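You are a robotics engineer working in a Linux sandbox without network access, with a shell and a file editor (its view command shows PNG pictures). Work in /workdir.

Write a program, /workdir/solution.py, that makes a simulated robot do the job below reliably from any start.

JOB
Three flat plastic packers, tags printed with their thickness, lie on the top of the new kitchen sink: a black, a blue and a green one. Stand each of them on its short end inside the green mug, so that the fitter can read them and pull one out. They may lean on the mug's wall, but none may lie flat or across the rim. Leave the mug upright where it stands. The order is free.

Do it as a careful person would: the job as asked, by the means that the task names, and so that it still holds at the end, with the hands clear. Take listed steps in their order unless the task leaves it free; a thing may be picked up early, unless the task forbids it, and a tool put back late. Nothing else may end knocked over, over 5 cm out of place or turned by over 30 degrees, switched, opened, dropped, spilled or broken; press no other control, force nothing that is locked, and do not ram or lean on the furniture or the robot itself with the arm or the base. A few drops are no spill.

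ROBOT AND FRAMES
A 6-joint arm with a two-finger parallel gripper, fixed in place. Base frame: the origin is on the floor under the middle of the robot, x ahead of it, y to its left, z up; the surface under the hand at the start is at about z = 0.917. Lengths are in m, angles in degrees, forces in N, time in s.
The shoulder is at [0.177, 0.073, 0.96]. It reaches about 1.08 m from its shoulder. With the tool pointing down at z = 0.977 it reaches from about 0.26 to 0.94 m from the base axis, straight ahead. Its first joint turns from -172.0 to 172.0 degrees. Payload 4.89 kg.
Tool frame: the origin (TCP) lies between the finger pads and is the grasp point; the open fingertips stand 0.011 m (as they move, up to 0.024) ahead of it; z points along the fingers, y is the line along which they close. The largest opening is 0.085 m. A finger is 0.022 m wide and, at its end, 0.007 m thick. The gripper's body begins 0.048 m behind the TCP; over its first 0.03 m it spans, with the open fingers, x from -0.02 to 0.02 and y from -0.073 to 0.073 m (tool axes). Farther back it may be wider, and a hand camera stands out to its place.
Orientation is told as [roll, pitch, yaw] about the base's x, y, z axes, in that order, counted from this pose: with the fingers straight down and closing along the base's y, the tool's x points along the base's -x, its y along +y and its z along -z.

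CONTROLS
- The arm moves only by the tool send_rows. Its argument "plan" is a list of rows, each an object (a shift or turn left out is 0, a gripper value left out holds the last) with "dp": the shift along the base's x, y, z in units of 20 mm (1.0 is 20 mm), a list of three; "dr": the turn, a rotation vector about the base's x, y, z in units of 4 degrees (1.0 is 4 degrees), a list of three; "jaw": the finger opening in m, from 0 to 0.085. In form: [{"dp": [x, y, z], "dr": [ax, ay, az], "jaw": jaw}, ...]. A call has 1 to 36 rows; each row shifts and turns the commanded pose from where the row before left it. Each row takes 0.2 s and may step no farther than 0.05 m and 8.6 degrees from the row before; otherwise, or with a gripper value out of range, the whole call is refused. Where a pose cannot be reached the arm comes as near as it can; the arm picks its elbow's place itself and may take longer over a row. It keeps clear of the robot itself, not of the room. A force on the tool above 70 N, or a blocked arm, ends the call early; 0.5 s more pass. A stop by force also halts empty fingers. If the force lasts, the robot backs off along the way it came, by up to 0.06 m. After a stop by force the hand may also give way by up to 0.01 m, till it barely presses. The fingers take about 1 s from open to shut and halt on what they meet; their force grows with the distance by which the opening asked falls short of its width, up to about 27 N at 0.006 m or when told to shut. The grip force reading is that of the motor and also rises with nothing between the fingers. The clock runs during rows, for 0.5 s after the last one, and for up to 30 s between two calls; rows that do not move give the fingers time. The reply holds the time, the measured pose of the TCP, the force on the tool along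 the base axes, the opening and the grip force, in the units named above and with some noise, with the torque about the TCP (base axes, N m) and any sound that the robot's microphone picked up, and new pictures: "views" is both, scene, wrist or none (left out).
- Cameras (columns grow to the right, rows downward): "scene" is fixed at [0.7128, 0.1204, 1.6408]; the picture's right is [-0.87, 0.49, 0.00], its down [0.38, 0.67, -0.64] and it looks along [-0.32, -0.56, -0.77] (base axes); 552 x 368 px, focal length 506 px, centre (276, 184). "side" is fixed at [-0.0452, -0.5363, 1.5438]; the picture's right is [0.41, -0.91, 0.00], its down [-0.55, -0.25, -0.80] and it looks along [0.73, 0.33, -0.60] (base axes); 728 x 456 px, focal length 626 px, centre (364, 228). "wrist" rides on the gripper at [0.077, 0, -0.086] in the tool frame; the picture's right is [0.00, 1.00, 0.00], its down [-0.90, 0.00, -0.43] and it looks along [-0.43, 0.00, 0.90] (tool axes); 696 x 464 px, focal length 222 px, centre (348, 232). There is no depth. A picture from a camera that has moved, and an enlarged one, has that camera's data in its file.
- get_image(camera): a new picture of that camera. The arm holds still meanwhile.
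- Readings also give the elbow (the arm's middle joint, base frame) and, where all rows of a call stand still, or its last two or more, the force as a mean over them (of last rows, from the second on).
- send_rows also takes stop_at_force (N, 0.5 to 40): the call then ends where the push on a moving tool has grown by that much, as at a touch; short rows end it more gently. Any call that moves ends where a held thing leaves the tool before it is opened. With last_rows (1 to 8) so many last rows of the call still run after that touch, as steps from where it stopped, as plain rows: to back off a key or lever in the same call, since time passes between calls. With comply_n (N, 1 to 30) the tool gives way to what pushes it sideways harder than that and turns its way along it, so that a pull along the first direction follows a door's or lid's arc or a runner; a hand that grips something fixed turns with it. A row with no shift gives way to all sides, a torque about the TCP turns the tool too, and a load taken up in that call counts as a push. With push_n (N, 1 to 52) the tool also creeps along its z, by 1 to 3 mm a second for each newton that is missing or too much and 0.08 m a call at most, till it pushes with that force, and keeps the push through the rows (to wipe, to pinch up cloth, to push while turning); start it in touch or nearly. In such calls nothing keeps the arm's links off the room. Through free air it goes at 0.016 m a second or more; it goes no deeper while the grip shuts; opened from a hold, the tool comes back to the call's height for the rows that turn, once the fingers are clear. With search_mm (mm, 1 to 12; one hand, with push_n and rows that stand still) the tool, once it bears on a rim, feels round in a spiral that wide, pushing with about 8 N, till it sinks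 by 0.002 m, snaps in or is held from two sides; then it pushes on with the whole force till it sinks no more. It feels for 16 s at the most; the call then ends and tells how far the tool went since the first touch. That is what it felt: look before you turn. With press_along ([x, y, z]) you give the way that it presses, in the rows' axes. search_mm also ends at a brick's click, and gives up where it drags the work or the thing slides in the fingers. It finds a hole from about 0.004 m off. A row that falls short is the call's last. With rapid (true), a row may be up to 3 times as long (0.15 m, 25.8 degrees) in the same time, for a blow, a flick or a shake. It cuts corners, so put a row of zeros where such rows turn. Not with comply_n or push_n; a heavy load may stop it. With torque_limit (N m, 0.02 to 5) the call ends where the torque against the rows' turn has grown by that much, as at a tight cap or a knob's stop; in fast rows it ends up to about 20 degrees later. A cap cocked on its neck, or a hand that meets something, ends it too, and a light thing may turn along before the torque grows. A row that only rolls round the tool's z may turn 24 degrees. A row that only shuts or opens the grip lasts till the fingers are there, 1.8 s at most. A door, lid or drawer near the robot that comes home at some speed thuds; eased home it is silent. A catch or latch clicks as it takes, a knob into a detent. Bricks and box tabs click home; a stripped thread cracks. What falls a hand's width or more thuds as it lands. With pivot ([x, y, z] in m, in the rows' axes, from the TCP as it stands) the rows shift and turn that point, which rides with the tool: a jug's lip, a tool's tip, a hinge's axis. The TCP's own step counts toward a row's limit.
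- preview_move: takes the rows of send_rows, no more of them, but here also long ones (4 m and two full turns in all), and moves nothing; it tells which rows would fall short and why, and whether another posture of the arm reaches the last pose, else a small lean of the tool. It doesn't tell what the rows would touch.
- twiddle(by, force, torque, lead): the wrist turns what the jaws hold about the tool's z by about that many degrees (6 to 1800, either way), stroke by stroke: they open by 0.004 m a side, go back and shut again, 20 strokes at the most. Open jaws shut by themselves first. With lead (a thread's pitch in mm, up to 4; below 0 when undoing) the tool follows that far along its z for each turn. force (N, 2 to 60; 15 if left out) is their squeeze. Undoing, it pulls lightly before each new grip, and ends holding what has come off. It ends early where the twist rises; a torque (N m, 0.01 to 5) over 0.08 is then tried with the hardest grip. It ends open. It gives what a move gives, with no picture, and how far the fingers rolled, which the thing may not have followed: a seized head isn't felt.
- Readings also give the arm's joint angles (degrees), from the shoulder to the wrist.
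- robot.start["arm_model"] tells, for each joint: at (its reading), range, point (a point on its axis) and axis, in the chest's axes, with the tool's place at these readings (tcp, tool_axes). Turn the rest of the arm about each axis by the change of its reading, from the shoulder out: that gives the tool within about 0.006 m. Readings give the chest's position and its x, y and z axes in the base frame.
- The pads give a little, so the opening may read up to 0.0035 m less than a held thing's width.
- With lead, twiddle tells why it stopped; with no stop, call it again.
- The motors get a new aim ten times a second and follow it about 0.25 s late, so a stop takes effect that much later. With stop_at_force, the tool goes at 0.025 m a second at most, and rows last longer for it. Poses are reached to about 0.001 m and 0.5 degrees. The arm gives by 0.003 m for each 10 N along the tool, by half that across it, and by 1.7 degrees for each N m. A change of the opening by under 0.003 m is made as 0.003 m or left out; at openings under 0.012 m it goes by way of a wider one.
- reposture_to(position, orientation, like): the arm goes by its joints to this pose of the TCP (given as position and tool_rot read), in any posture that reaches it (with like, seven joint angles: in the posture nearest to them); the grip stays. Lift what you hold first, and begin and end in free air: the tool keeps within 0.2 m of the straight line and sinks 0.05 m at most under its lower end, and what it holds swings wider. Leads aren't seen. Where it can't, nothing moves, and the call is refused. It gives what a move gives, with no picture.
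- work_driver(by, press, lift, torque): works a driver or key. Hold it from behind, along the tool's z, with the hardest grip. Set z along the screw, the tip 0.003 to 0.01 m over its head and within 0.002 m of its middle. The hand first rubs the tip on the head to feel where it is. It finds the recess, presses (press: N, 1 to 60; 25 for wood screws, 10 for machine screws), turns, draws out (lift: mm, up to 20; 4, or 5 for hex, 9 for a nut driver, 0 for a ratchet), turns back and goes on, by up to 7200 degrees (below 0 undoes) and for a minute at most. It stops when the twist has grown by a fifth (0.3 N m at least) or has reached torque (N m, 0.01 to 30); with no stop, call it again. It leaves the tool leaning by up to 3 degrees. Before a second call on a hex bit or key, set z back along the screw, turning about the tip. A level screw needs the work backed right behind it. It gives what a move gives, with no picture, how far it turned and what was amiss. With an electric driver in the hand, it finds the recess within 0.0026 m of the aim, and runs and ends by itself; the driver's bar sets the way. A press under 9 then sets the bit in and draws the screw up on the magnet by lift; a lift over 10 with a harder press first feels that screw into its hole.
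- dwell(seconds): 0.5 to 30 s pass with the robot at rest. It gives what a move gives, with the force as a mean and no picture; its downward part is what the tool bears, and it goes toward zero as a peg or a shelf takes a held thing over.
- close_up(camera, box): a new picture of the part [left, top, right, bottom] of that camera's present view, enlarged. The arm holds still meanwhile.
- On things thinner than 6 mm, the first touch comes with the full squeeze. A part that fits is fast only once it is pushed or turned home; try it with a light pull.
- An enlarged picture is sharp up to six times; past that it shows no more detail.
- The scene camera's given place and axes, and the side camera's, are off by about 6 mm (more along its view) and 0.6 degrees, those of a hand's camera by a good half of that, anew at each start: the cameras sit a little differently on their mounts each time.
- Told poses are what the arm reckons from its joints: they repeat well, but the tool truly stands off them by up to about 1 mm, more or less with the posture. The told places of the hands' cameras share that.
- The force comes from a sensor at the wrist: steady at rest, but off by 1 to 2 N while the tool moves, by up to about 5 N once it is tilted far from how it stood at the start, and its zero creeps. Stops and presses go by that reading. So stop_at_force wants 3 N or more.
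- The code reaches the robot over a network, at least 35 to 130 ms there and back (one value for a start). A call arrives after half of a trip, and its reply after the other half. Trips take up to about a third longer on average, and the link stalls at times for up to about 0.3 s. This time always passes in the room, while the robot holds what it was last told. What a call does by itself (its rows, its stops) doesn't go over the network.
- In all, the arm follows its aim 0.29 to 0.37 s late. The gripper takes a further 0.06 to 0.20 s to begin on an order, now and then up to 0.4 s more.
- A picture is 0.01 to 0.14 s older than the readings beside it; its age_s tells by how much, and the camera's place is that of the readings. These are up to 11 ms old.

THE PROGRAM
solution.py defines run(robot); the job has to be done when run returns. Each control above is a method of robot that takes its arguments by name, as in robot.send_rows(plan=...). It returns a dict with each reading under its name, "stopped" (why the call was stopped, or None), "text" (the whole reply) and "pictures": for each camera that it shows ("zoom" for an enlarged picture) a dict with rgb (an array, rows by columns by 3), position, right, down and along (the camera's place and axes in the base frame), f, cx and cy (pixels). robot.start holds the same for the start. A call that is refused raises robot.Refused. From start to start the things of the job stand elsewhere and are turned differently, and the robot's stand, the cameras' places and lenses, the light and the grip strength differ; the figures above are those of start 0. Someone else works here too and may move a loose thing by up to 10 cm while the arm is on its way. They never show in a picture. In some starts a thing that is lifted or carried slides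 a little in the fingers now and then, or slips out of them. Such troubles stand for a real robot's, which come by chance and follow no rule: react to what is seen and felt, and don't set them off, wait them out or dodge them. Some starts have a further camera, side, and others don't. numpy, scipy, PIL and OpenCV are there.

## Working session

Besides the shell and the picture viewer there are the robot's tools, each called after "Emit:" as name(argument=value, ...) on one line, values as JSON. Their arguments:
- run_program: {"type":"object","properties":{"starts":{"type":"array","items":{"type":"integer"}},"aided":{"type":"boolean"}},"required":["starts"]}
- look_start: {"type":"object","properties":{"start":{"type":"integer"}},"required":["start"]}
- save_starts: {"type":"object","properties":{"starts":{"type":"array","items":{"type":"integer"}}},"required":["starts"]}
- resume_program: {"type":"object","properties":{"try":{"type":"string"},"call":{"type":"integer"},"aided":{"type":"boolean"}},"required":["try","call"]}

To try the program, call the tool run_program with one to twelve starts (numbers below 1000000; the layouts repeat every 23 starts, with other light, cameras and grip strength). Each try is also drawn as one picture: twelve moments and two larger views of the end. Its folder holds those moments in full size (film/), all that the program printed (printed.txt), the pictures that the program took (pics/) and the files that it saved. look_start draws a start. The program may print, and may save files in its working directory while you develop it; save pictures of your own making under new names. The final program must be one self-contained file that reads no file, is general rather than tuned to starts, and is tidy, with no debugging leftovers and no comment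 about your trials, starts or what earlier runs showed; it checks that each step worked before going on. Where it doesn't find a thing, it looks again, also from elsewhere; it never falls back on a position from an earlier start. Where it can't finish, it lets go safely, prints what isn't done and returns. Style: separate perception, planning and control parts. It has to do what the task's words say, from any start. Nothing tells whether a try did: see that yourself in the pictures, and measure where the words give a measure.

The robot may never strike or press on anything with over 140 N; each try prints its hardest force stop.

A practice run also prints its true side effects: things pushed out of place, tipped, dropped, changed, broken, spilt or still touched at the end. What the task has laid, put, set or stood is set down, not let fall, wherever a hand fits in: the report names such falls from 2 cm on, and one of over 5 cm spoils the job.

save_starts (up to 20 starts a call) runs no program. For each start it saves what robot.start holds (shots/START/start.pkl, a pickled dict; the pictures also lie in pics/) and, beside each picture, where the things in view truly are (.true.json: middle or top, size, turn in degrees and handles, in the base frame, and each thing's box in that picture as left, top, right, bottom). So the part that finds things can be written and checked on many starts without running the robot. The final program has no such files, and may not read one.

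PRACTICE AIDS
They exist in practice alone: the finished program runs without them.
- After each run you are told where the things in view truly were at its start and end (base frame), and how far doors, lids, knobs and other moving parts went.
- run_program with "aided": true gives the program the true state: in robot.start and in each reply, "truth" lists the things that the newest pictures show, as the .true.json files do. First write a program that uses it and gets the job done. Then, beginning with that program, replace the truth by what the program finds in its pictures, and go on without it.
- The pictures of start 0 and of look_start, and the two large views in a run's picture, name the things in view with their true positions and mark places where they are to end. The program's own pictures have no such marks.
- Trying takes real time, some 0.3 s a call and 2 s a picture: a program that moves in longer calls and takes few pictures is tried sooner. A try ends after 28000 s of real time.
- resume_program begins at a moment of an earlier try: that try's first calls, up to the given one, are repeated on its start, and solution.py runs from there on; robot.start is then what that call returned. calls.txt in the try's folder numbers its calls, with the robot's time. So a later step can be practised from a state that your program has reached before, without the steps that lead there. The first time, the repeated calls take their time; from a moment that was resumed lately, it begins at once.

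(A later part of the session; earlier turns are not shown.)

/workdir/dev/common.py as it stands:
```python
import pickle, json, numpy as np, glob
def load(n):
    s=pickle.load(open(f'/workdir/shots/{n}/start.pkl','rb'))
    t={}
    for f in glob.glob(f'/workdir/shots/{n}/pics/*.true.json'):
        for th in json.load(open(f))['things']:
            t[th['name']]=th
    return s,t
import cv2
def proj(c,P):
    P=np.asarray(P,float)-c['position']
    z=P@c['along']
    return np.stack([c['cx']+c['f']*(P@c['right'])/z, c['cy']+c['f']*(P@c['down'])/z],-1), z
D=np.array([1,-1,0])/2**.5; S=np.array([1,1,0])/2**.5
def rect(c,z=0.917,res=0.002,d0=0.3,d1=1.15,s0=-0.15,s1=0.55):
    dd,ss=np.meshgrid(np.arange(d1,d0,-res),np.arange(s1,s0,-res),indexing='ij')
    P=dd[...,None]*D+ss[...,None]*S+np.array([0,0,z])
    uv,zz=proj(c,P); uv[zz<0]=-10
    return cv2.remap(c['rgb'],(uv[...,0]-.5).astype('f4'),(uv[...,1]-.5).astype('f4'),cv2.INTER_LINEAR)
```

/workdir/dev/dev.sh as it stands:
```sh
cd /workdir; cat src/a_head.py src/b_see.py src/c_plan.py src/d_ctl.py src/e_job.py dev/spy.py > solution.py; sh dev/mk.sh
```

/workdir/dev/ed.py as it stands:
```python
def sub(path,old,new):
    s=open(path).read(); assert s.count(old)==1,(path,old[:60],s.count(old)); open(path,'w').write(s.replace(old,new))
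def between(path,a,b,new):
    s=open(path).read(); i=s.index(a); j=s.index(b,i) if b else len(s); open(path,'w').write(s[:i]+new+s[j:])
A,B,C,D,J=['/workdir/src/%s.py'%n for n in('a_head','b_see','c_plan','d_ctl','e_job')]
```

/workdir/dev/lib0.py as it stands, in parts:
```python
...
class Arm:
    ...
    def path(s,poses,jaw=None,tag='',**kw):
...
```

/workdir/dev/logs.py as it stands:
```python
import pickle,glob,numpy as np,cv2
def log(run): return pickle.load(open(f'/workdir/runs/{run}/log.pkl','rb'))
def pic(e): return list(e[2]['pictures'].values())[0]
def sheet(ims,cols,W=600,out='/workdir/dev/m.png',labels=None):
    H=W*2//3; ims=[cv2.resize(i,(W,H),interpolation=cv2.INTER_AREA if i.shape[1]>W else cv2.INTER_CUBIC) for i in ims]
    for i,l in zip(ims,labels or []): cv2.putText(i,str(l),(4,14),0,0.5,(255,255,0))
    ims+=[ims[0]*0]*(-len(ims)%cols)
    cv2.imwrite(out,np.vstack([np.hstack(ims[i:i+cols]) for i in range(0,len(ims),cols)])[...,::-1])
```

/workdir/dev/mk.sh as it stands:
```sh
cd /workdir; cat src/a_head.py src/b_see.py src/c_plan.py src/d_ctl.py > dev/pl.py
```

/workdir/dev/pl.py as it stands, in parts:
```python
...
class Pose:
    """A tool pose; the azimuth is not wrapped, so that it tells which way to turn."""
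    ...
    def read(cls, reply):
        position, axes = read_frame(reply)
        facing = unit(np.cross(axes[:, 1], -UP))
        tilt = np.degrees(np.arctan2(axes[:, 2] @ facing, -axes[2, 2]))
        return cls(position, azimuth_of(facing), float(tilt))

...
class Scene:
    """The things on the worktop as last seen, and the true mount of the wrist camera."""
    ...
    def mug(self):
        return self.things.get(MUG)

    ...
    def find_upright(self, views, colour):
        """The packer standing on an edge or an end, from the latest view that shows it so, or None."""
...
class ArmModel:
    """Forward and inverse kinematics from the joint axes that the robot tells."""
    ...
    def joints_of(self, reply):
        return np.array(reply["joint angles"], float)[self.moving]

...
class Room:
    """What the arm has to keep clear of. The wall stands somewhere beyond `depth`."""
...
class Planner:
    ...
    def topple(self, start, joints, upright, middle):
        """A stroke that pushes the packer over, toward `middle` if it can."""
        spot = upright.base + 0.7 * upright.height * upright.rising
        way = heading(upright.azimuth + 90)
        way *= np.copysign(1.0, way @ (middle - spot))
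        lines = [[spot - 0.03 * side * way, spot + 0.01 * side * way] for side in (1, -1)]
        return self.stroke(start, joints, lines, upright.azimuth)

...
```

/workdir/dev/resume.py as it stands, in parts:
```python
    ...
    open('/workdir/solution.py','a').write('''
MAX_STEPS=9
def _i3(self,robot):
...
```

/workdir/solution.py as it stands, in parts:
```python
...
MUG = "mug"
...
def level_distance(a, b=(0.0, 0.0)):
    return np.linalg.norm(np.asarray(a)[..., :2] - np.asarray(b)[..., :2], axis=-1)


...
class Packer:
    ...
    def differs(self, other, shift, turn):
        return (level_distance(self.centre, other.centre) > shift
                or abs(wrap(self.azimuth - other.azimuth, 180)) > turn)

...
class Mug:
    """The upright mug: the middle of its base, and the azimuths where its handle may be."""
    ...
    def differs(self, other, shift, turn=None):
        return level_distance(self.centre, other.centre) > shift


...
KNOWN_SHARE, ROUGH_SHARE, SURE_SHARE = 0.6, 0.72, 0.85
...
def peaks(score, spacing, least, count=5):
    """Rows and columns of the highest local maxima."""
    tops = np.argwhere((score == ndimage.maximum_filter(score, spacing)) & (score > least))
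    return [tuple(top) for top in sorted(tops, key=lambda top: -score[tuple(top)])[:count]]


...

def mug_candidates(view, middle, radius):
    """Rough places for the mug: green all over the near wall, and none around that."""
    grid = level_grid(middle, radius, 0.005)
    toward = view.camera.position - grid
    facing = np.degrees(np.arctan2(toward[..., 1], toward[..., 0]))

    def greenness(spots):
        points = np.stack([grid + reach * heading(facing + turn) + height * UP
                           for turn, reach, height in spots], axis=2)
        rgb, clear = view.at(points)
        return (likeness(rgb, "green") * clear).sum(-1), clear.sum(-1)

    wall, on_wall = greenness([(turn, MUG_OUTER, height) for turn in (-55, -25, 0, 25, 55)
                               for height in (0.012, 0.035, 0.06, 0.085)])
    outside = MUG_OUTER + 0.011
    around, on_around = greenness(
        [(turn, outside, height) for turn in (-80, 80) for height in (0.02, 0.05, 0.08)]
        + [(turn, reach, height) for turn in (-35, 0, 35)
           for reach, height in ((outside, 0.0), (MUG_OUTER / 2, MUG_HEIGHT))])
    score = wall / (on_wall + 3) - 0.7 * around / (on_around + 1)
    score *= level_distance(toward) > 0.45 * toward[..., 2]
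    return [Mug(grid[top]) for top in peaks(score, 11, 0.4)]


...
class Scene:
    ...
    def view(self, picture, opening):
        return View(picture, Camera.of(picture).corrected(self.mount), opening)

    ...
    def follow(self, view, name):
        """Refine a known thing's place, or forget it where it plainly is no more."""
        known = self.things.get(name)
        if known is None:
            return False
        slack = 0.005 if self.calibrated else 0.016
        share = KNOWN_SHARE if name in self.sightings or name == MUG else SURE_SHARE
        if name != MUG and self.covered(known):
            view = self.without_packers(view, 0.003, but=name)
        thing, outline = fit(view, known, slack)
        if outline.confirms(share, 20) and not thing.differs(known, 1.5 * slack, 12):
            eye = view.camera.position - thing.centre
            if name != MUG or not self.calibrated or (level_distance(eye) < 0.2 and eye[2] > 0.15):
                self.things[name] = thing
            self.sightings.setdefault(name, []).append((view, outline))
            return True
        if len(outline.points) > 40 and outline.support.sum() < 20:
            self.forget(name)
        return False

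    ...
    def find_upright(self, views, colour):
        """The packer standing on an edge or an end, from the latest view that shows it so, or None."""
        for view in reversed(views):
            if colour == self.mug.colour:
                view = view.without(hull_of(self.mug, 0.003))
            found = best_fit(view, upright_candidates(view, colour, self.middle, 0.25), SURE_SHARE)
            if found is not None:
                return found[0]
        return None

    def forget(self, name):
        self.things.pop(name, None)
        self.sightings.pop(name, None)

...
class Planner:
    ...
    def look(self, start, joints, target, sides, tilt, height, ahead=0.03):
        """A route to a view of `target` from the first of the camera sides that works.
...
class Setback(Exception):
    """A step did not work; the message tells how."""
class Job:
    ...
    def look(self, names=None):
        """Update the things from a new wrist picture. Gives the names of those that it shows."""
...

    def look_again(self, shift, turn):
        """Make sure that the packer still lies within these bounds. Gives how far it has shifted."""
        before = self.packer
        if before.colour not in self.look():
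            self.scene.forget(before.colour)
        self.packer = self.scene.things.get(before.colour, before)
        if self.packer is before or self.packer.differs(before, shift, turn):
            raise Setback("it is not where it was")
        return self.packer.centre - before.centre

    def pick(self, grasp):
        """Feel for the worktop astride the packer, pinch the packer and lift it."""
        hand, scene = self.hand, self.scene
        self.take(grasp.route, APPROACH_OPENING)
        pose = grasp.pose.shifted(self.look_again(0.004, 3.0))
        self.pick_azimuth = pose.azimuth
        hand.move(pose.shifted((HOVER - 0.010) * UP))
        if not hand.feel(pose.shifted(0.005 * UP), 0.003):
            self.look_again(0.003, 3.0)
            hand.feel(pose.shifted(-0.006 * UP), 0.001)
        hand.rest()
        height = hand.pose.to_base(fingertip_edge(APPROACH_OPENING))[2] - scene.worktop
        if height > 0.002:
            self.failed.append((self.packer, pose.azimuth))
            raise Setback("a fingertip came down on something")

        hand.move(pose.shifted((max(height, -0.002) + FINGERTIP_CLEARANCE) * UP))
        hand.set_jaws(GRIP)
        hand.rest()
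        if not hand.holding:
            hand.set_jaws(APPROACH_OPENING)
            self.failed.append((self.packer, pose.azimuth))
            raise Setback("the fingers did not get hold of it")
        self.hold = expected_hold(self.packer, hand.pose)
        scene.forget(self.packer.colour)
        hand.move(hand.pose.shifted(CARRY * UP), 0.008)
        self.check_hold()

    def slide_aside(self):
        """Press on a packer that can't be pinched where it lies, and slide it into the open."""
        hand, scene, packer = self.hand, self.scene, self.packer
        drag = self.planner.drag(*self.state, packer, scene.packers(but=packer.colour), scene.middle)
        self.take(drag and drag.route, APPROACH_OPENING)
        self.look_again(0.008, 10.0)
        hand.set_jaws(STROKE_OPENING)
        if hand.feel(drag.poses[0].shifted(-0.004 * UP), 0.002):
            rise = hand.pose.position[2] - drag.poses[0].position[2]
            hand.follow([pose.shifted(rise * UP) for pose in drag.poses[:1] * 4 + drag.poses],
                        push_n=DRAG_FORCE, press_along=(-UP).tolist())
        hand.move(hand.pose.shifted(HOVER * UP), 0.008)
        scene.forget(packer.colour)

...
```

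```bash
cd /workdir && cut -c1-200 runs/014_start22/log.txt | grep -v 'picture\|look_from' | head -75
```

```text
1 _i3/_i2 dwell 0 197.4 [0.5725, -0.4206, 1.1294] [0.2, -52.4, -34.9] F [-0.8, -2.4, 0.9] w 0.0197 0.0  
      SEE mug[ 0.702 -0.489] e0.0; green:LOST; blue:LOST; black[ 0.6392 -0.4561]152.2 e53.9
      SEE mug[ 0.702 -0.489] e0.0; green:LOST; blue:LOST; black(old)[ 0.6392 -0.4561]152.2 e53.9
      SEE mug[ 0.7006 -0.488 ] e1.7; green:LOST; blue:LOST; black(old)[ 0.6392 -0.4561]152.2 e53.9
9 topple send_ 9 231.3 [0.6199, -0.4493, 1.0464] [0.1, 0.2, -31.0] F [-0.5, -0.6, 0.1] w 0.0125 0.1  
10 topple send_ 10 232.7 [0.62, -0.4495, 1.041] [0.0, 0.1, -31.0] F [-0.7, -0.7, 1.0] w 0.0125 0.1 stopped in row 4: the force on the tool changed by as much as was asked; the commanded pose now lies 
11 topple send_ 6 234.7 [0.6199, -0.4493, 1.076] [0.0, 0.1, -31.0] F [-0.2, -0.3, -0.6] w 0.0125 0.0  
      SEE mug[ 0.7006 -0.488 ] e1.7; blue:LOST; black[ 0.638  -0.4558]152.6 e52.7
      SEE mug[ 0.7006 -0.488 ] e1.7; blue:LOST; black(old)[ 0.638  -0.4558]152.6 e52.7
      SEE mug[ 0.7007 -0.4879] e1.7; blue:LOST; black(old)[ 0.638  -0.4558]152.6 e52.7
19 topple send_ 9 268.5 [0.6193, -0.4486, 1.0473] [-0.1, 0.3, -30.3] F [-0.7, -0.9, 0.7] w 0.012 0.0  
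20 topple send_ 10 270.0 [0.6193, -0.4487, 1.0411] [-0.1, 0.2, -30.3] F [-1.0, -0.5, 1.4] w 0.012 0.0 stopped in row 4: the force on the tool changed by as much as was asked; the commanded pose now li
21 topple send_ 6 271.9 [0.6194, -0.4484, 1.0759] [0.2, -0.1, -30.3] F [0.0, -0.7, 0.1] w 0.012 0.0  
      SEE mug[ 0.7007 -0.4879] e1.7; blue:LOST; black[ 0.6387 -0.4557]153.4 e53.3
      SEE mug[ 0.7007 -0.4879] e1.7; blue:LOST; black(old)[ 0.6387 -0.4557]153.4 e53.3
26 topple send_ 5 289.9 [0.5694, -0.4173, 1.0464] [0.2, -0.2, 54.9] F [-1.1, -0.4, -0.1] w 0.0125 0.0  
27 topple send_ 10 292.6 [0.5693, -0.4169, 1.0112] [-0.2, 0.2, 54.9] F [-0.6, 0.1, 0.4] w 0.0125 0.0  
28 topple send_ 10 295.4 [0.6016, -0.4392, 1.0113] [0.2, -0.2, 55.4] F [-0.7, -0.1, 0.4] w 0.0125 0.1  
29 topple send_ 6 297.3 [0.602, -0.44, 1.0467] [0.2, -0.2, 55.4] F [-0.7, -0.1, -0.4] w 0.0125 0.2  
      SEE mug[ 0.7007 -0.4879] e1.7; blue:LOST; black[ 0.6168 -0.4541]149.2 e7.9
      SEE mug[ 0.701  -0.4885] e1.1; blue:LOST; black[ 0.6129 -0.4515]149.7 e3.3
      SEE mug[ 0.7006 -0.488 ] e1.7; blue:LOST; black(old)[ 0.6129 -0.4515]149.7 e3.3
37 pick send_ 33 333.7 [0.5747, -0.4278, 0.9777] [0.2, 35.3, 149.7] F [-0.4, -2.1, 0.6] w 0.0379 0.0  
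      SEE mug[ 0.7014 -0.4885] e0.8; blue:LOST; black[ 0.6111 -0.4507]149.7 e1.3
39 pick send_ 2 335.9 [0.5728, -0.4282, 0.9668] [-0.2, 34.9, 149.4] F [0.0, -1.5, 1.3] w 0.0379 0.0  
40 pick send_ 8 338.2 [0.5726, -0.4283, 0.9475] [-0.2, 34.9, 149.9] F [-0.5, -2.1, 1.5] w 0.0379 0.0  
      SEE mug[ 0.7014 -0.4885] e0.8; blue:LOST; black[ 0.6114 -0.4505]149.8 e1.5
42 pick send_ 13 341.2 [0.5728, -0.4281, 0.9446] [0.7, 34.9, 150.5] F [-0.9, -1.5, 2.1] w 0.0379 0.1 stopped in row 7: the force on the tool changed by as much as was asked; the commanded pose now lie
43 pick dwell 0 342.4 [0.5728, -0.4281, 0.9447] [0.7, 34.9, 150.4] F [-0.7, -1.7, 1.6] w 0.0379 0.1  
>>> Setback (black): a fingertip came down on something
44 recover dwell 0 343.5 [0.5728, -0.4281, 0.9447] [0.7, 34.9, 150.4] F [-0.3, -1.8, 2.0] w 0.0379 0.1  
45 recover send_ 6 345.4 [0.5728, -0.4281, 0.9767] [-0.2, 35.0, 149.5] F [0.3, -2.2, 0.5] w 0.0379 0.1  
      SEE mug[ 0.7014 -0.4885] e0.8; blue:LOST; black[ 0.6165 -0.454 ]149.4 e7.1
      SEE mug[ 0.7006 -0.4881] e1.7; blue:LOST; black(old)[ 0.6165 -0.454 ]149.4 e7.1
51 slide_aside send_ 11 366.9 [0.5994, -0.4441, 0.9828] [-0.2, -0.4, -30.7] F [-0.6, -0.7, 0.8] w 0.0384 0.2  
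      SEE mug(old)[ 0.7006 -0.4881] e1.7; blue:LOST; black[ 0.6131 -0.4523]149.8 e3.4
53 slide_aside send_ 1 369.3 [0.5994, -0.4441, 0.9829] [-0.2, -0.5, -30.7] F [-0.7, -0.5, 0.2] w 0.0115 0.0  
54 slide_aside send_ 21 373.6 [0.5995, -0.4442, 0.952] [0.2, -0.1, -30.7] F [-0.4, -0.6, 0.5] w 0.0115 0.1 stopped in row 18: the force on the tool changed by as much as was asked; the commanded pose 
55 slide_aside send_ 18 377.9 [0.5447, -0.4231, 0.9519] [-0.6, -0.2, -5.8] F [1.4, -0.5, 7.9] w 0.0113 0.0  
56 slide_aside send_ 6 379.8 [0.544, -0.422, 0.9833] [0.4, 0.3, -5.8] F [-1.0, -0.3, 0.2] w 0.0115 0.1  
      SEE mug[ 0.7006 -0.4881] e1.7; blue:LOST; black[ 0.5628 -0.4282]174.7 e5.8
      SEE mug[ 0.7006 -0.4881] e1.7; blue:LOST; black[ 0.5589 -0.4256]174.7 e1.1
      SEE mug[ 0.7005 -0.4878] e1.9; blue:LOST; black(old)[ 0.5589 -0.4256]174.7 e1.1
64 pick send_ 36 412.7 [0.4267, -0.3452, 1.0021] [-0.1, 25.4, -169.0] F [-0.6, -1.8, 0.2] w 0.0384 0.0  
65 pick send_ 10 415.4 [0.5151, -0.4218, 0.9776] [0.2, 35.1, 174.9] F [-0.5, -2.1, 0.8] w 0.0384 0.0  
      SEE mug[ 0.7001 -0.4881] e2.1; blue:LOST; black[ 0.5588 -0.4251]174.6 e0.8
67 pick send_ 2 417.6 [0.515, -0.4208, 0.9667] [0.2, 35.1, 174.9] F [-0.2, -2.4, 1.2] w 0.0384 0.0  
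68 pick send_ 8 419.9 [0.5151, -0.4208, 0.9471] [-0.4, 35.0, 174.6] F [-0.2, -2.2, 1.0] w 0.0384 0.0  
      SEE mug(old)[ 0.7001 -0.4881] e2.1; blue:LOST; black[ 0.559  -0.4252]174.7 e1.1
70 pick send_ 13 423.5 [0.5146, -0.421, 0.9416] [0.2, 35.1, 174.4] F [-0.1, -2.4, 1.3] w 0.0384 0.2 stopped in row 9: the force on the tool changed by as much as was asked; the commanded pose now lies
71 pick dwell 0 424.6 [0.5147, -0.4209, 0.9416] [0.2, 35.1, 174.4] F [-0.6, -2.3, 1.1] w 0.0384 0.0  
72 pick send_ 2 425.8 [0.5146, -0.4208, 0.9429] [0.2, 35.2, 174.9] F [0.2, -2.1, 0.9] w 0.0384 0.0  
73 pick send_ 1 427.7 [0.5145, -0.4208, 0.9429] [0.2, 35.1, 174.9] F [0.2, -2.0, 0.8] w 0.0281 37.2  
74 pick dwell 0 428.8 [0.5145, -0.4208, 0.9429] [0.2, 35.1, 174.9] F [0.0, -2.2, 0.9] w 0.0281 38.5  
75 pick send_ 5 430.5 [0.5147, -0.421, 0.9674] [-0.4, 35.0, 174.5] F [-0.1, -2.1, 0.1] w 0.0281 38.0  
      HOLD  [20.   0.1 45.5] 54.9 sk-0.1 err [-1.  -0.  -2.4] tilt 4 vs 0.1
77 carry send_ 36 438.7 [0.4725, -0.3707, 1.0375] [0.1, -49.1, -34.8] F [0.0, -2.2, 0.6] w 0.0281 38.0  
78 carry send_ 2 439.8 [0.4691, -0.3686, 1.0347] [0.0, -54.7, -34.9] F [0.0, -2.9, 0.8] w 0.0281 37.3  
      SEE mug(old)[ 0.7001 -0.4881] e2.1
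      HOLD  [20.   0.1 45.4] 54.8 sk-0.2 err [ 1.6 -1.4  1.2] tilt 94 vs 89.9
80 carry send_ 15 443.9 [0.6794, -0.4733, 1.1247] [0.0, -54.7, -34.8] F [-1.2, -2.3, 1.1] w 0.0281 38.6  
      SEE mug[ 0.7009 -0.4885] e1.2
      HOLD  [20.1  0.  45.3] 54.8 sk-0.2 err [ 1.8 -1.   1.1] tilt 94 vs 89.9
82 stand/lower send_ 3 445.4 [0.6929, -0.4831, 1.1241] [0.0, -54.7, -34.8] F [-0.8, -2.7, 0.9] w 0.0281 37.6  
83 stand/lower send_ 27 451.6 [0.6948, -0.4842, 1.0279] [-0.2, -44.9, -34.6] F [-0.1, -2.4, 1.3] w 0.0281 38.5  
84 stand/lower send_ 16 454.0 [0.6928, -0.4837, 1.0222] [-0.3, -45.3, -34.6] F [-0.8, -2.7, 1.6] w 0.0281 37.1 stopped in row 9: the force on the tool changed by as much as was asked; the commanded po
85 stand send_ 1 455.1 [0.6928, -0.4837, 1.0223] [0.2, -44.9, -35.0] F [-0.5, -2.5, 1.5] w 0.0336 0.2  
86 stand dwell 0 456.3 [0.6929, -0.4837, 1.0223] [0.2, -44.9, -34.9] F [-0.6, -2.5, 1.6] w 0.0336 0.0  
87 stand send_ 7 458.4 [0.6724, -0.4701, 1.0565] [0.2, -44.9, -35.0] F [-0.1, -2.3, 0.8] w 0.0336 0.1  
88 stand send_ 5 460.1 [0.664, -0.4622, 1.1152] [-0.3, -54.7, -34.7] F [-0.4, -2.4, 0.5] w 0.0852 0.1  
      SEE mug[ 0.7009 -0.4881] e1.5
      SEE mug[ 0.7009 -0.4881] e1.5; blue[ 0.6021 -0.4465]167.0 e0.5
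      SEE mug[ 0.7009 -0.4881] e1.5; blue[ 0.6019 -0.446 ]167.0 e0.1
94 pick send_ 36 478.8 [0.4374, -0.3314, 1.0039] [-0.3, 29.3, -143.0] F [-0.1, -1.5, 0.0] w 0.0384 0.1  
95 pick send_ 17 482.9 [0.5598, -0.4359, 0.9772] [0.1, 35.1, 167.0] F [0.1, -1.9, 0.9] w 0.0384 0.1  
```

```bash
cd /workdir && sh dev/dev.sh && python3 dev/resume.py 21 009_start21 && sed -i 's/^MAX_STEPS=9/MAX_STEPS=12/' solution.py && python3 -c "import solution"
```

```text
(no output)
```

Emit:
resume_program(try="009_start21", call=101, aided=true)

```text
start 21: the program ran to its end; ended at 704 s after 132 calls; force stops 0; side effects: none; picture: runs/015_start21/film.png
truly, at the start (base frame, m): six millimetre packer middle [0.655, -0.346, 0.92], turned 61.0 degrees; mug2 top [0.683, -0.503, 0.924], turned -119.0 degrees; five millimetre packer middle [0.499, -0.411, 0.919], turned 136.0 degrees; four millimetre packer middle [0.483, -0.231, 0.919], turned -100.0 degrees; mug middle [0.674, -0.519, 0.964], turned -119.0 degrees
truly, at the end (base frame, m): six millimetre packer middle [0.615, -0.564, 0.931], turned -95.0 degrees; mug2 top [0.683, -0.503, 0.924], turned -119.0 degrees; five millimetre packer middle [0.693, -0.434, 0.919], turned 1.0 degrees; four millimetre packer middle [0.699, -0.515, 0.973], turned 139.0 degrees; mug middle [0.674, -0.519, 0.964], turned -119.0 degrees
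239.2 Setback (blue): it is not where it was
287.3 Setback (blue): the mug is not where it was
315.9 Setback (blue): it is not where it was
363.9 Setback (blue): it is not where it was
411.3 Setback (blue): the mug is not where it was
443.6 Setback (blue): it is not where it was
491.5 Setback (blue): it is not where it was
539.0 Setback (blue): it is not where it was
587.2 Setback (blue): the mug is not where it was
619.9 Setback (blue): it is not where it was
668.4 Setback (blue): the mug is not where it was
701.0 Setback (blue): it is not where it was
703.8 Not seen standing in the mug: blue, black
```

```bash
cd /workdir && cut -c1-200 runs/015_start21/log.txt | head -50;  python3 - <<'EOF'
import sys; sys.path.insert(0,'dev')
from logs import *
L=log('015_start21'); ks=list(range(min(12,len(L))))
sheet([pic(L[k])['rgb'] for k in ks],3,W=560,labels=ks)
EOF
```

```text
1 _i3/_i2 dwell 0 196.5 [0.6305, -0.4423, 1.128] [0.0, -52.7, -36.3] F [-1.6, 2.7, -1.1] w 0.02 0.1  
2 account_for_missing/overview/look_from send_ 17 201.6 [0.4835, -0.2516, 1.107] [-0.1, -19.7, -51.6] F [-0.4, 0.9, -0.8] w 0.0847 0.1  
3 account_for_missing/overview/look_from/look picture 0
      SEE mug[ 0.683 -0.503] e0.0; green:LOST; blue[ 0.694 -0.432]2.0 e2.3; black:LOST
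4 account_for_missing/look_closer/look_from send_ 29 211.1 [0.5649, -0.3187, 1.0576] [0.2, 9.9, 38.0] F [0.7, -0.1, -0.3] w 0.0847 0.0  
5 account_for_missing/look_closer/look_from/look picture 1
      SEE mug[ 0.683 -0.503] e0.0; green:LOST; blue[ 0.6939 -0.4316]1.7 e2.6; black:LOST
6 account_for_missing/look_into_mug/look_from send_ 36 220.8 [0.5706, -0.4188, 1.1065] [-0.3, -49.9, -36.2] F [-1.1, 2.3, -1.4] w 0.0847 0.0  
7 account_for_missing/look_into_mug/look_from send_ 4 222.2 [0.6265, -0.4613, 1.1073] [0.3, -50.1, -36.6] F [-0.5, 2.6, -1.0] w 0.0847 0.1  
8 account_for_missing/look_into_mug/look_from/look picture 2
      SEE mug[ 0.6826 -0.5029] e0.5; green:LOST; blue[ 0.6925 -0.4341]1.6 e0.5; black:LOST
9 slide_aside send_ 36 235.9 [0.4659, -0.2906, 0.9877] [0.2, 30.2, 91.7] F [0.6, 0.7, -1.5] w 0.0387 0.1  
10 slide_aside send_ 13 239.2 [0.6929, -0.4316, 0.9837] [-0.4, 30.1, 91.4] F [0.2, 0.7, -2.0] w 0.0387 0.0  
11 slide_aside/look_again/look picture 3
      SEE mug[ 0.6835 -0.5021] e1.0; blue(old)[ 0.6925 -0.4341]1.6 e0.5; black:LOST
>>> Setback (blue): it is not where it was
12 recover dwell 0 242.0 [0.6928, -0.4315, 0.9838] [-0.4, 30.1, 91.4] F [0.4, 0.7, -1.7] w 0.0387 0.0  
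13 account_for_missing/overview/look_from send_ 36 250.0 [0.3954, -0.2136, 1.0822] [-0.1, -9.9, -21.5] F [0.0, 0.5, -0.3] w 0.0847 0.1  
14 account_for_missing/overview/look_from send_ 10 252.6 [0.4837, -0.251, 1.1062] [-0.1, -19.9, -51.2] F [-0.4, 1.0, -0.1] w 0.0847 0.1  
15 account_for_missing/overview/look_from/look picture 4
      SEE mug[ 0.6835 -0.5021] e1.0; blue[ 0.6938 -0.4323]2.0 e1.9; black:LOST
16 account_for_missing/look_closer/look_from send_ 29 261.0 [0.5646, -0.3186, 1.0569] [0.0, 10.2, 37.9] F [0.4, 0.0, -0.8] w 0.0847 0.0  
17 account_for_missing/look_closer/look_from/look picture 5
      SEE mug[ 0.6835 -0.5021] e1.0; blue[ 0.6938 -0.4316]1.7 e2.5; black:LOST
18 account_for_missing/look_into_mug/look_from send_ 36 269.9 [0.571, -0.4189, 1.1066] [0.1, -50.2, -36.3] F [-1.2, 2.3, -1.2] w 0.0847 0.0  
19 account_for_missing/look_into_mug/look_from send_ 4 271.3 [0.6271, -0.4601, 1.1073] [0.1, -49.9, -36.3] F [-1.2, 3.0, -1.3] w 0.0847 0.1  
20 account_for_missing/look_into_mug/look_from/look picture 6
      SEE mug[ 0.6827 -0.5027] e0.4; blue[ 0.6926 -0.4341]1.6 e0.4; black:LOST
21 slide_aside send_ 36 284.0 [0.467, -0.2921, 0.9876] [0.2, 30.1, 91.6] F [0.5, 0.9, -2.2] w 0.0381 0.0  
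22 slide_aside send_ 13 287.3 [0.6918, -0.4312, 0.983] [-0.2, 29.9, 91.8] F [0.4, 0.7, -2.1] w 0.0381 0.0  
23 slide_aside/look_again/look picture 7
      SEE mug:LOST; blue[ 0.6925 -0.4332]1.5 e1.0; black:LOST
>>> Setback (blue): the mug is not where it was
24 recover dwell 0 289.4 [0.6918, -0.4311, 0.983] [-0.2, 29.9, 91.8] F [0.4, 0.8, -2.3] w 0.0381 0.1  
25 account_for_missing/overview/look_from send_ 34 296.9 [0.4606, -0.2792, 1.107] [0.3, -20.1, -31.1] F [-0.5, 1.4, -0.3] w 0.0847 0.1  
26 account_for_missing/overview/look_from/look picture 8
      SEE mug[ 0.6841 -0.5002] e3.0; blue[ 0.6946 -0.4321]1.9 e2.5; black:LOST
27 account_for_missing/look_into_mug/look_from send_ 11 300.7 [0.6278, -0.4586, 1.1069] [-0.3, -49.7, -36.3] F [-1.1, 2.9, -1.1] w 0.0847 0.0  
28 account_for_missing/look_into_mug/look_from/look picture 9
      SEE mug[ 0.6828 -0.5028] e0.3; blue[ 0.6928 -0.4341]1.6 e0.2; black:LOST
29 slide_aside send_ 36 312.6 [0.4647, -0.2913, 0.9869] [0.1, 29.6, 91.5] F [0.4, 0.8, -1.6] w 0.0385 0.0  
30 slide_aside send_ 13 315.9 [0.6926, -0.432, 0.984] [0.1, 30.1, 91.5] F [-0.2, 0.6, -1.9] w 0.0385 0.1  
31 slide_aside/look_again/look picture 10
      SEE mug(old)[ 0.6828 -0.5028] e0.3; blue(old)[ 0.6928 -0.4341]1.6 e0.2; black:LOST
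>>> Setback (blue): it is not where it was
32 recover dwell 0 318.7 [0.6925, -0.432, 0.9841] [0.1, 30.1, 91.5] F [0.0, 0.3, -1.7] w 0.0385 0.0  
33 account_for_missing/overview/look_from send_ 36 326.7 [0.3956, -0.2132, 1.0814] [0.1, -9.5, -21.9] F [-0.3, 0.2, -0.4] w 0.0851 0.1  
34 account_for_missing/overview/look_from send_ 10 329.4 [0.4838, -0.2513, 1.1071] [-0.2, -20.0, -51.4] F [-0.4, 1.0, -0.7] w 0.0851 0.0  
35 account_for_missing/overview/look_from/look picture 11
      SEE mug[ 0.6828 -0.5028] e0.3; blue[ 0.6938 -0.4323]2.1 e1.9; black:LOST
```

View /workdir/dev/m.png

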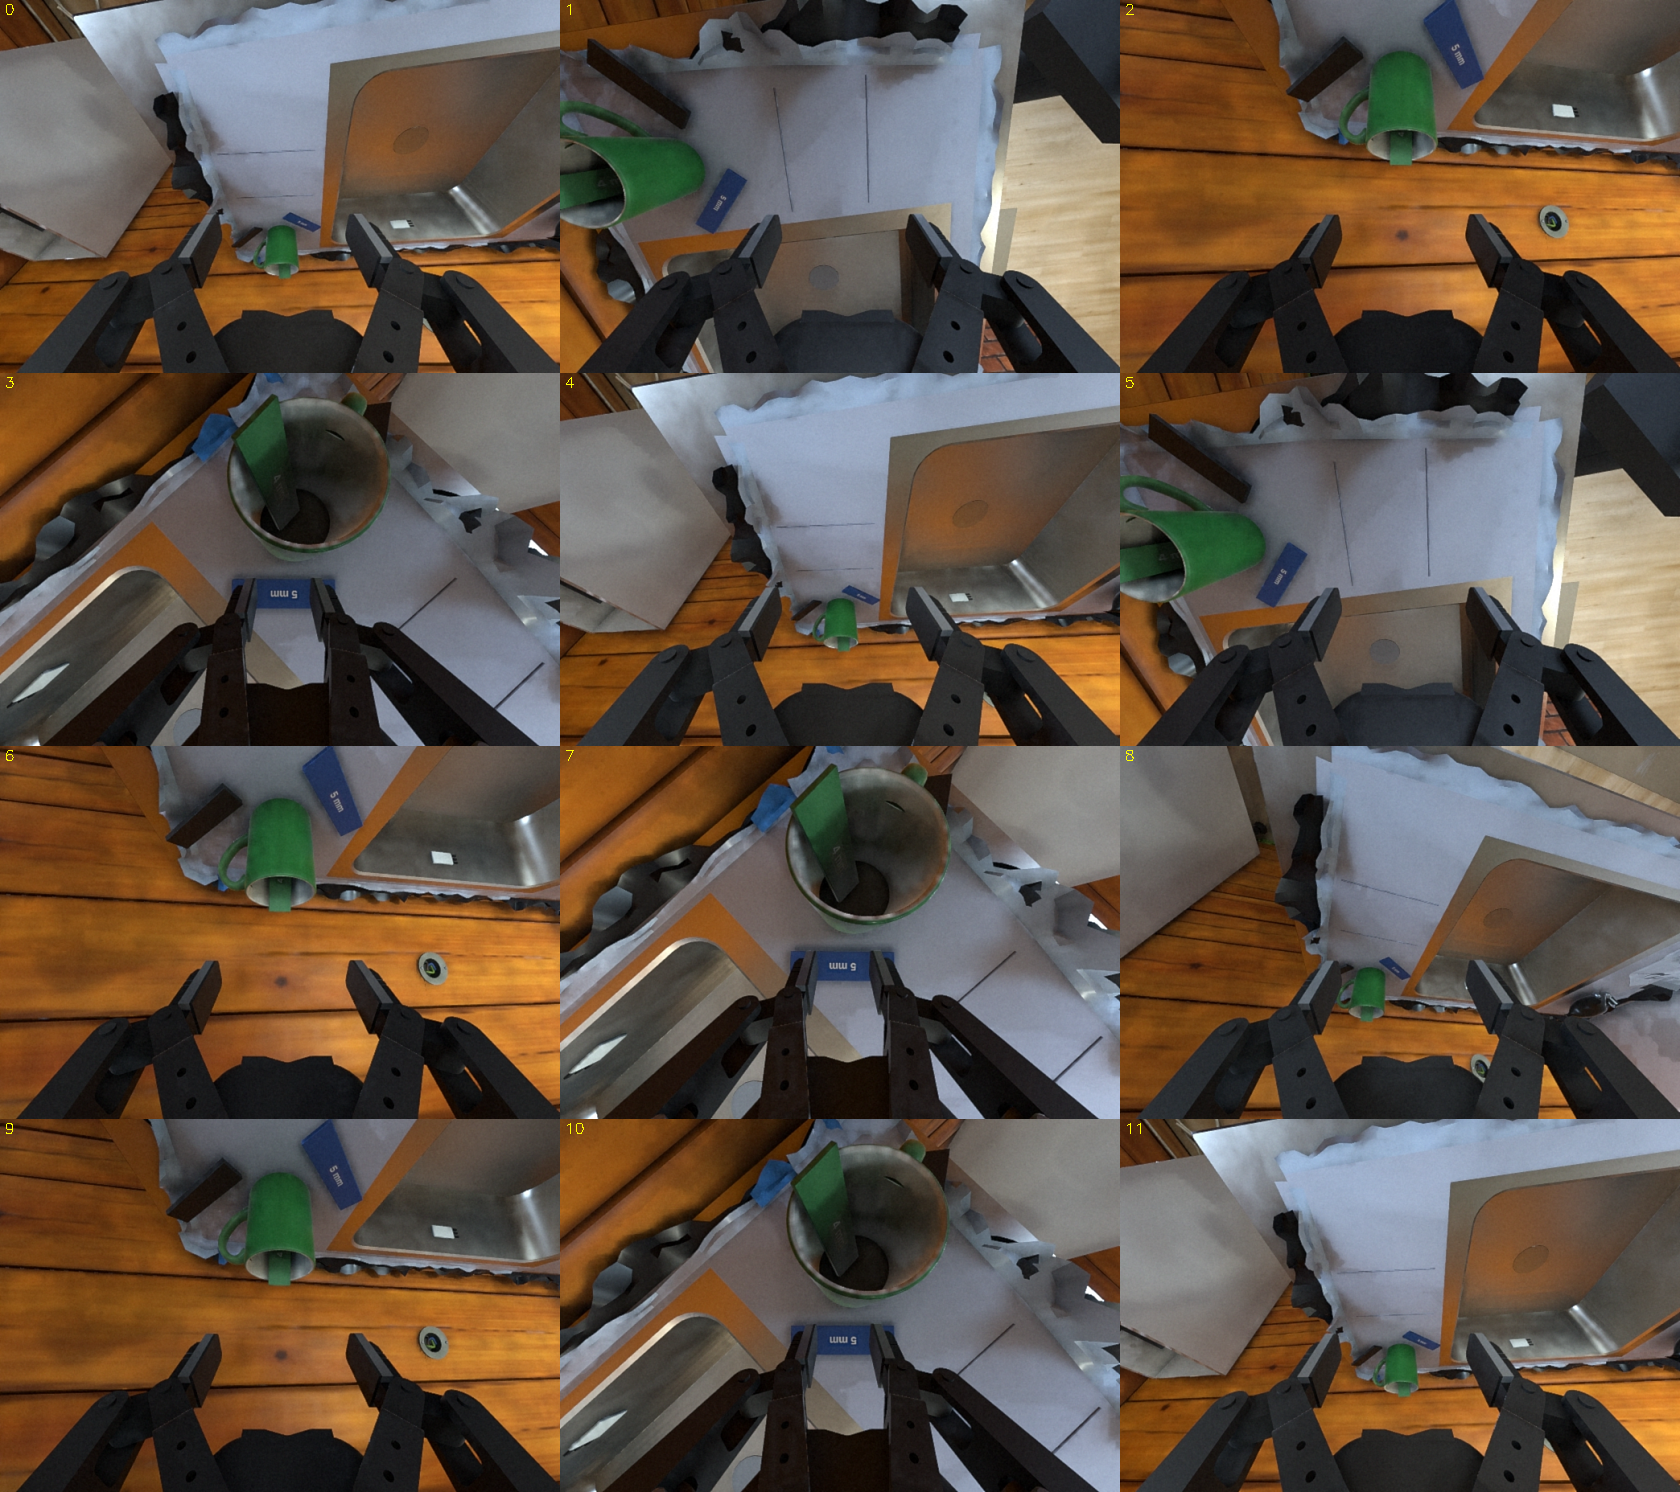

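```bash
cd /workdir && cat > /tmp/e4.py <<'EOF'
from ed import *
sub(B,'''        known = self.things.get(name)
        if known is None:
            return False
''','''        known = self.things.get(name)
        if known is None or name == MUG and not shows_wall(view, known.centre):
            return False
''')
sub(B,'''    score *= level_distance(toward) > 0.45 * toward[..., 2]
    return [Mug(grid[top]) for top in peaks(score, 11, 0.4)]
''','''    return [Mug(grid[top]) for top in peaks(score * shows_wall(view, grid), 11, 0.4)]
''')
sub(B,'''def mug_candidates(view''','''def shows_wall(view, places):
    """Whether the view is slanted enough to show the outer wall of a mug at these places."""
    toward = view.camera.position - places
    return level_distance(toward) > 0.45 * toward[..., 2]


def mug_candidates(view''')
sub(B,'self.middle, 0.25), SURE_SHARE)','self.middle, 0.25), ROUGH_SHARE)')
sub(J,'''        self.look_again(0.008, 10.0)
''','''        self.look()
        if packer.colour in self.missing or scene.things[packer.colour].differs(packer, 0.008, 10.0):
            raise Setback("it is not where it was")
''')
between(J,'    def look_again','    def pick(','''    def look_again(self, shift):
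        """Make sure that the packer still lies within `shift` of its place. Gives how far it has gone."""
        before = self.packer
        if before.colour not in self.look():
            self.scene.forget(before.colour)
        self.packer = self.scene.things.get(before.colour, before)
        if self.packer is before or self.packer.differs(before, shift, 3.0):
            raise Setback("it is not where it was")
        return self.packer.centre - before.centre

''')
sub(J,'look_again(0.004, 3.0)','look_again(0.004)'); sub(J,'look_again(0.003, 3.0)','look_again(0.003)')
EOF
PYTHONPATH=dev python3 /tmp/e4.py && sh dev/mk.sh && sh dev/dev.sh && python3 dev/resume.py 21 009_start21 && sed -i 's/^MAX_STEPS=9/MAX_STEPS=12/' solution.py && python3 -c "import solution"
```

```text
(no output)
```

Emit:
resume_program(try="009_start21", call=101, aided=true)

```text
start 21: the program ran to its end; ended at 417 s after 73 calls; force stops 0; side effects: none; picture: runs/016_start21/film.png
truly, at the start (base frame, m): six millimetre packer middle [0.655, -0.346, 0.92], turned 61.0 degrees; mug2 top [0.683, -0.503, 0.924], turned -119.0 degrees; five millimetre packer middle [0.499, -0.411, 0.919], turned 136.0 degrees; four millimetre packer middle [0.483, -0.231, 0.919], turned -100.0 degrees; mug middle [0.674, -0.519, 0.964], turned -119.0 degrees
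truly, at the end (base frame, m): six millimetre packer middle [0.615, -0.564, 0.931], turned -95.0 degrees; mug2 top [0.683, -0.503, 0.924], turned -119.0 degrees; five millimetre packer middle [0.694, -0.511, 0.972], turned 141.0 degrees; four millimetre packer middle [0.699, -0.515, 0.973], turned 139.0 degrees; mug middle [0.674, -0.519, 0.964], turned -119.0 degrees
417.1 Not seen standing in the mug: black
```

```bash
cd /workdir && grep 'slide_aside\|topple' runs/016_start21/log.txt | cut -c1-190; cat > dev/t_u.py <<'EOF'
import sys; sys.path.insert(0,'/workdir/dev')
from t_see import *
from common import load
r='016_start21'; L=log(r); m=pickle.load(open(f'/workdir/runs/{r}/mount.pkl','rb')); sc=Scene(load(0)[0]); sc.mount=m; sc.middle=np.array([0.546,-0.33,0.917]); sc.things['mug']=Mug(np.array([0.683,-0.503,0.917]),np.array([230.,240,250]))
s=load(21)[0]; model=ArmModel(s)
for k,e in enumerate(L):
    if 'wrist' not in e[2]['pictures'] or 'account' not in e[0]: continue
    u=sc.find_upright([sc.view(pic(e),0.085)],'black')
    if u:
        pl=Planner(model,Room(0.917,level_distance(sc.mug.centre)+0.06,sc.mug))
        st=pl.topple(Pose.read(e[1]),model.joints_of(e[1]),u,sc.middle)
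        print(k,u,st and st.poses[0])
EOF
python3 dev/t_u.py
```

```text
9 slide_aside send_ 36 235.2 [0.4662, -0.2897, 0.9876] [0.3, 30.0, 91.5] F [0.6, 1.0, -2.0] w 0.0387 0.1  
10 slide_aside send_ 13 238.5 [0.693, -0.4321, 0.9828] [0.3, 29.9, 92.0] F [0.1, 0.5, -1.9] w 0.0387 0.0  
11 slide_aside/look picture 3
12 slide_aside send_ 1 241.4 [0.693, -0.4321, 0.983] [0.3, 30.0, 92.0] F [0.0, 0.6, -2.0] w 0.0117 0.0  
13 slide_aside send_ 21 246.1 [0.693, -0.432, 0.9482] [-0.3, 29.9, 91.8] F [0.3, 0.9, -0.9] w 0.0117 0.0 stopped in row 21: the force on the tool changed by as much as was asked; the command
14 slide_aside send_ 18 250.4 [0.6428, -0.3973, 0.9482] [0.0, 30.2, 116.3] F [2.0, 0.3, 5.7] w 0.0117 0.0  
15 slide_aside send_ 6 252.2 [0.6422, -0.3964, 0.9793] [0.0, 30.2, 116.3] F [-0.3, 1.4, -1.6] w 0.0117 0.0  
2 Upright(colour='black', base=array([ 0.61261932, -0.5668588 ,  0.917     ]), azimuth=np.float64(88.99397477987728), height=0.028, lean=np.float64(4.192337570849744)) None
20 Upright(colour='black', base=array([ 0.34228903, -0.22289185,  0.917     ]), azimuth=np.float64(44.46141812850169), height=0.1, lean=np.float64(-5.564594443714076)) Pose(position=array([ 0.31652183, -0.19663561,  1.01115375]), azimuth=np.float64(224.4614181285017), tilt=0.0)
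22 Upright(colour='black', base=array([ 0.36186636, -0.19089384,  0.917     ]), azimuth=np.float64(73.82511511800058), height=0.1, lean=np.float64(0.7351688573507529)) Pose(position=array([ 0.33391649, -0.18278693,  1.01147786]), azimuth=np.float64(73.82511511800058), tilt=0.0)
```

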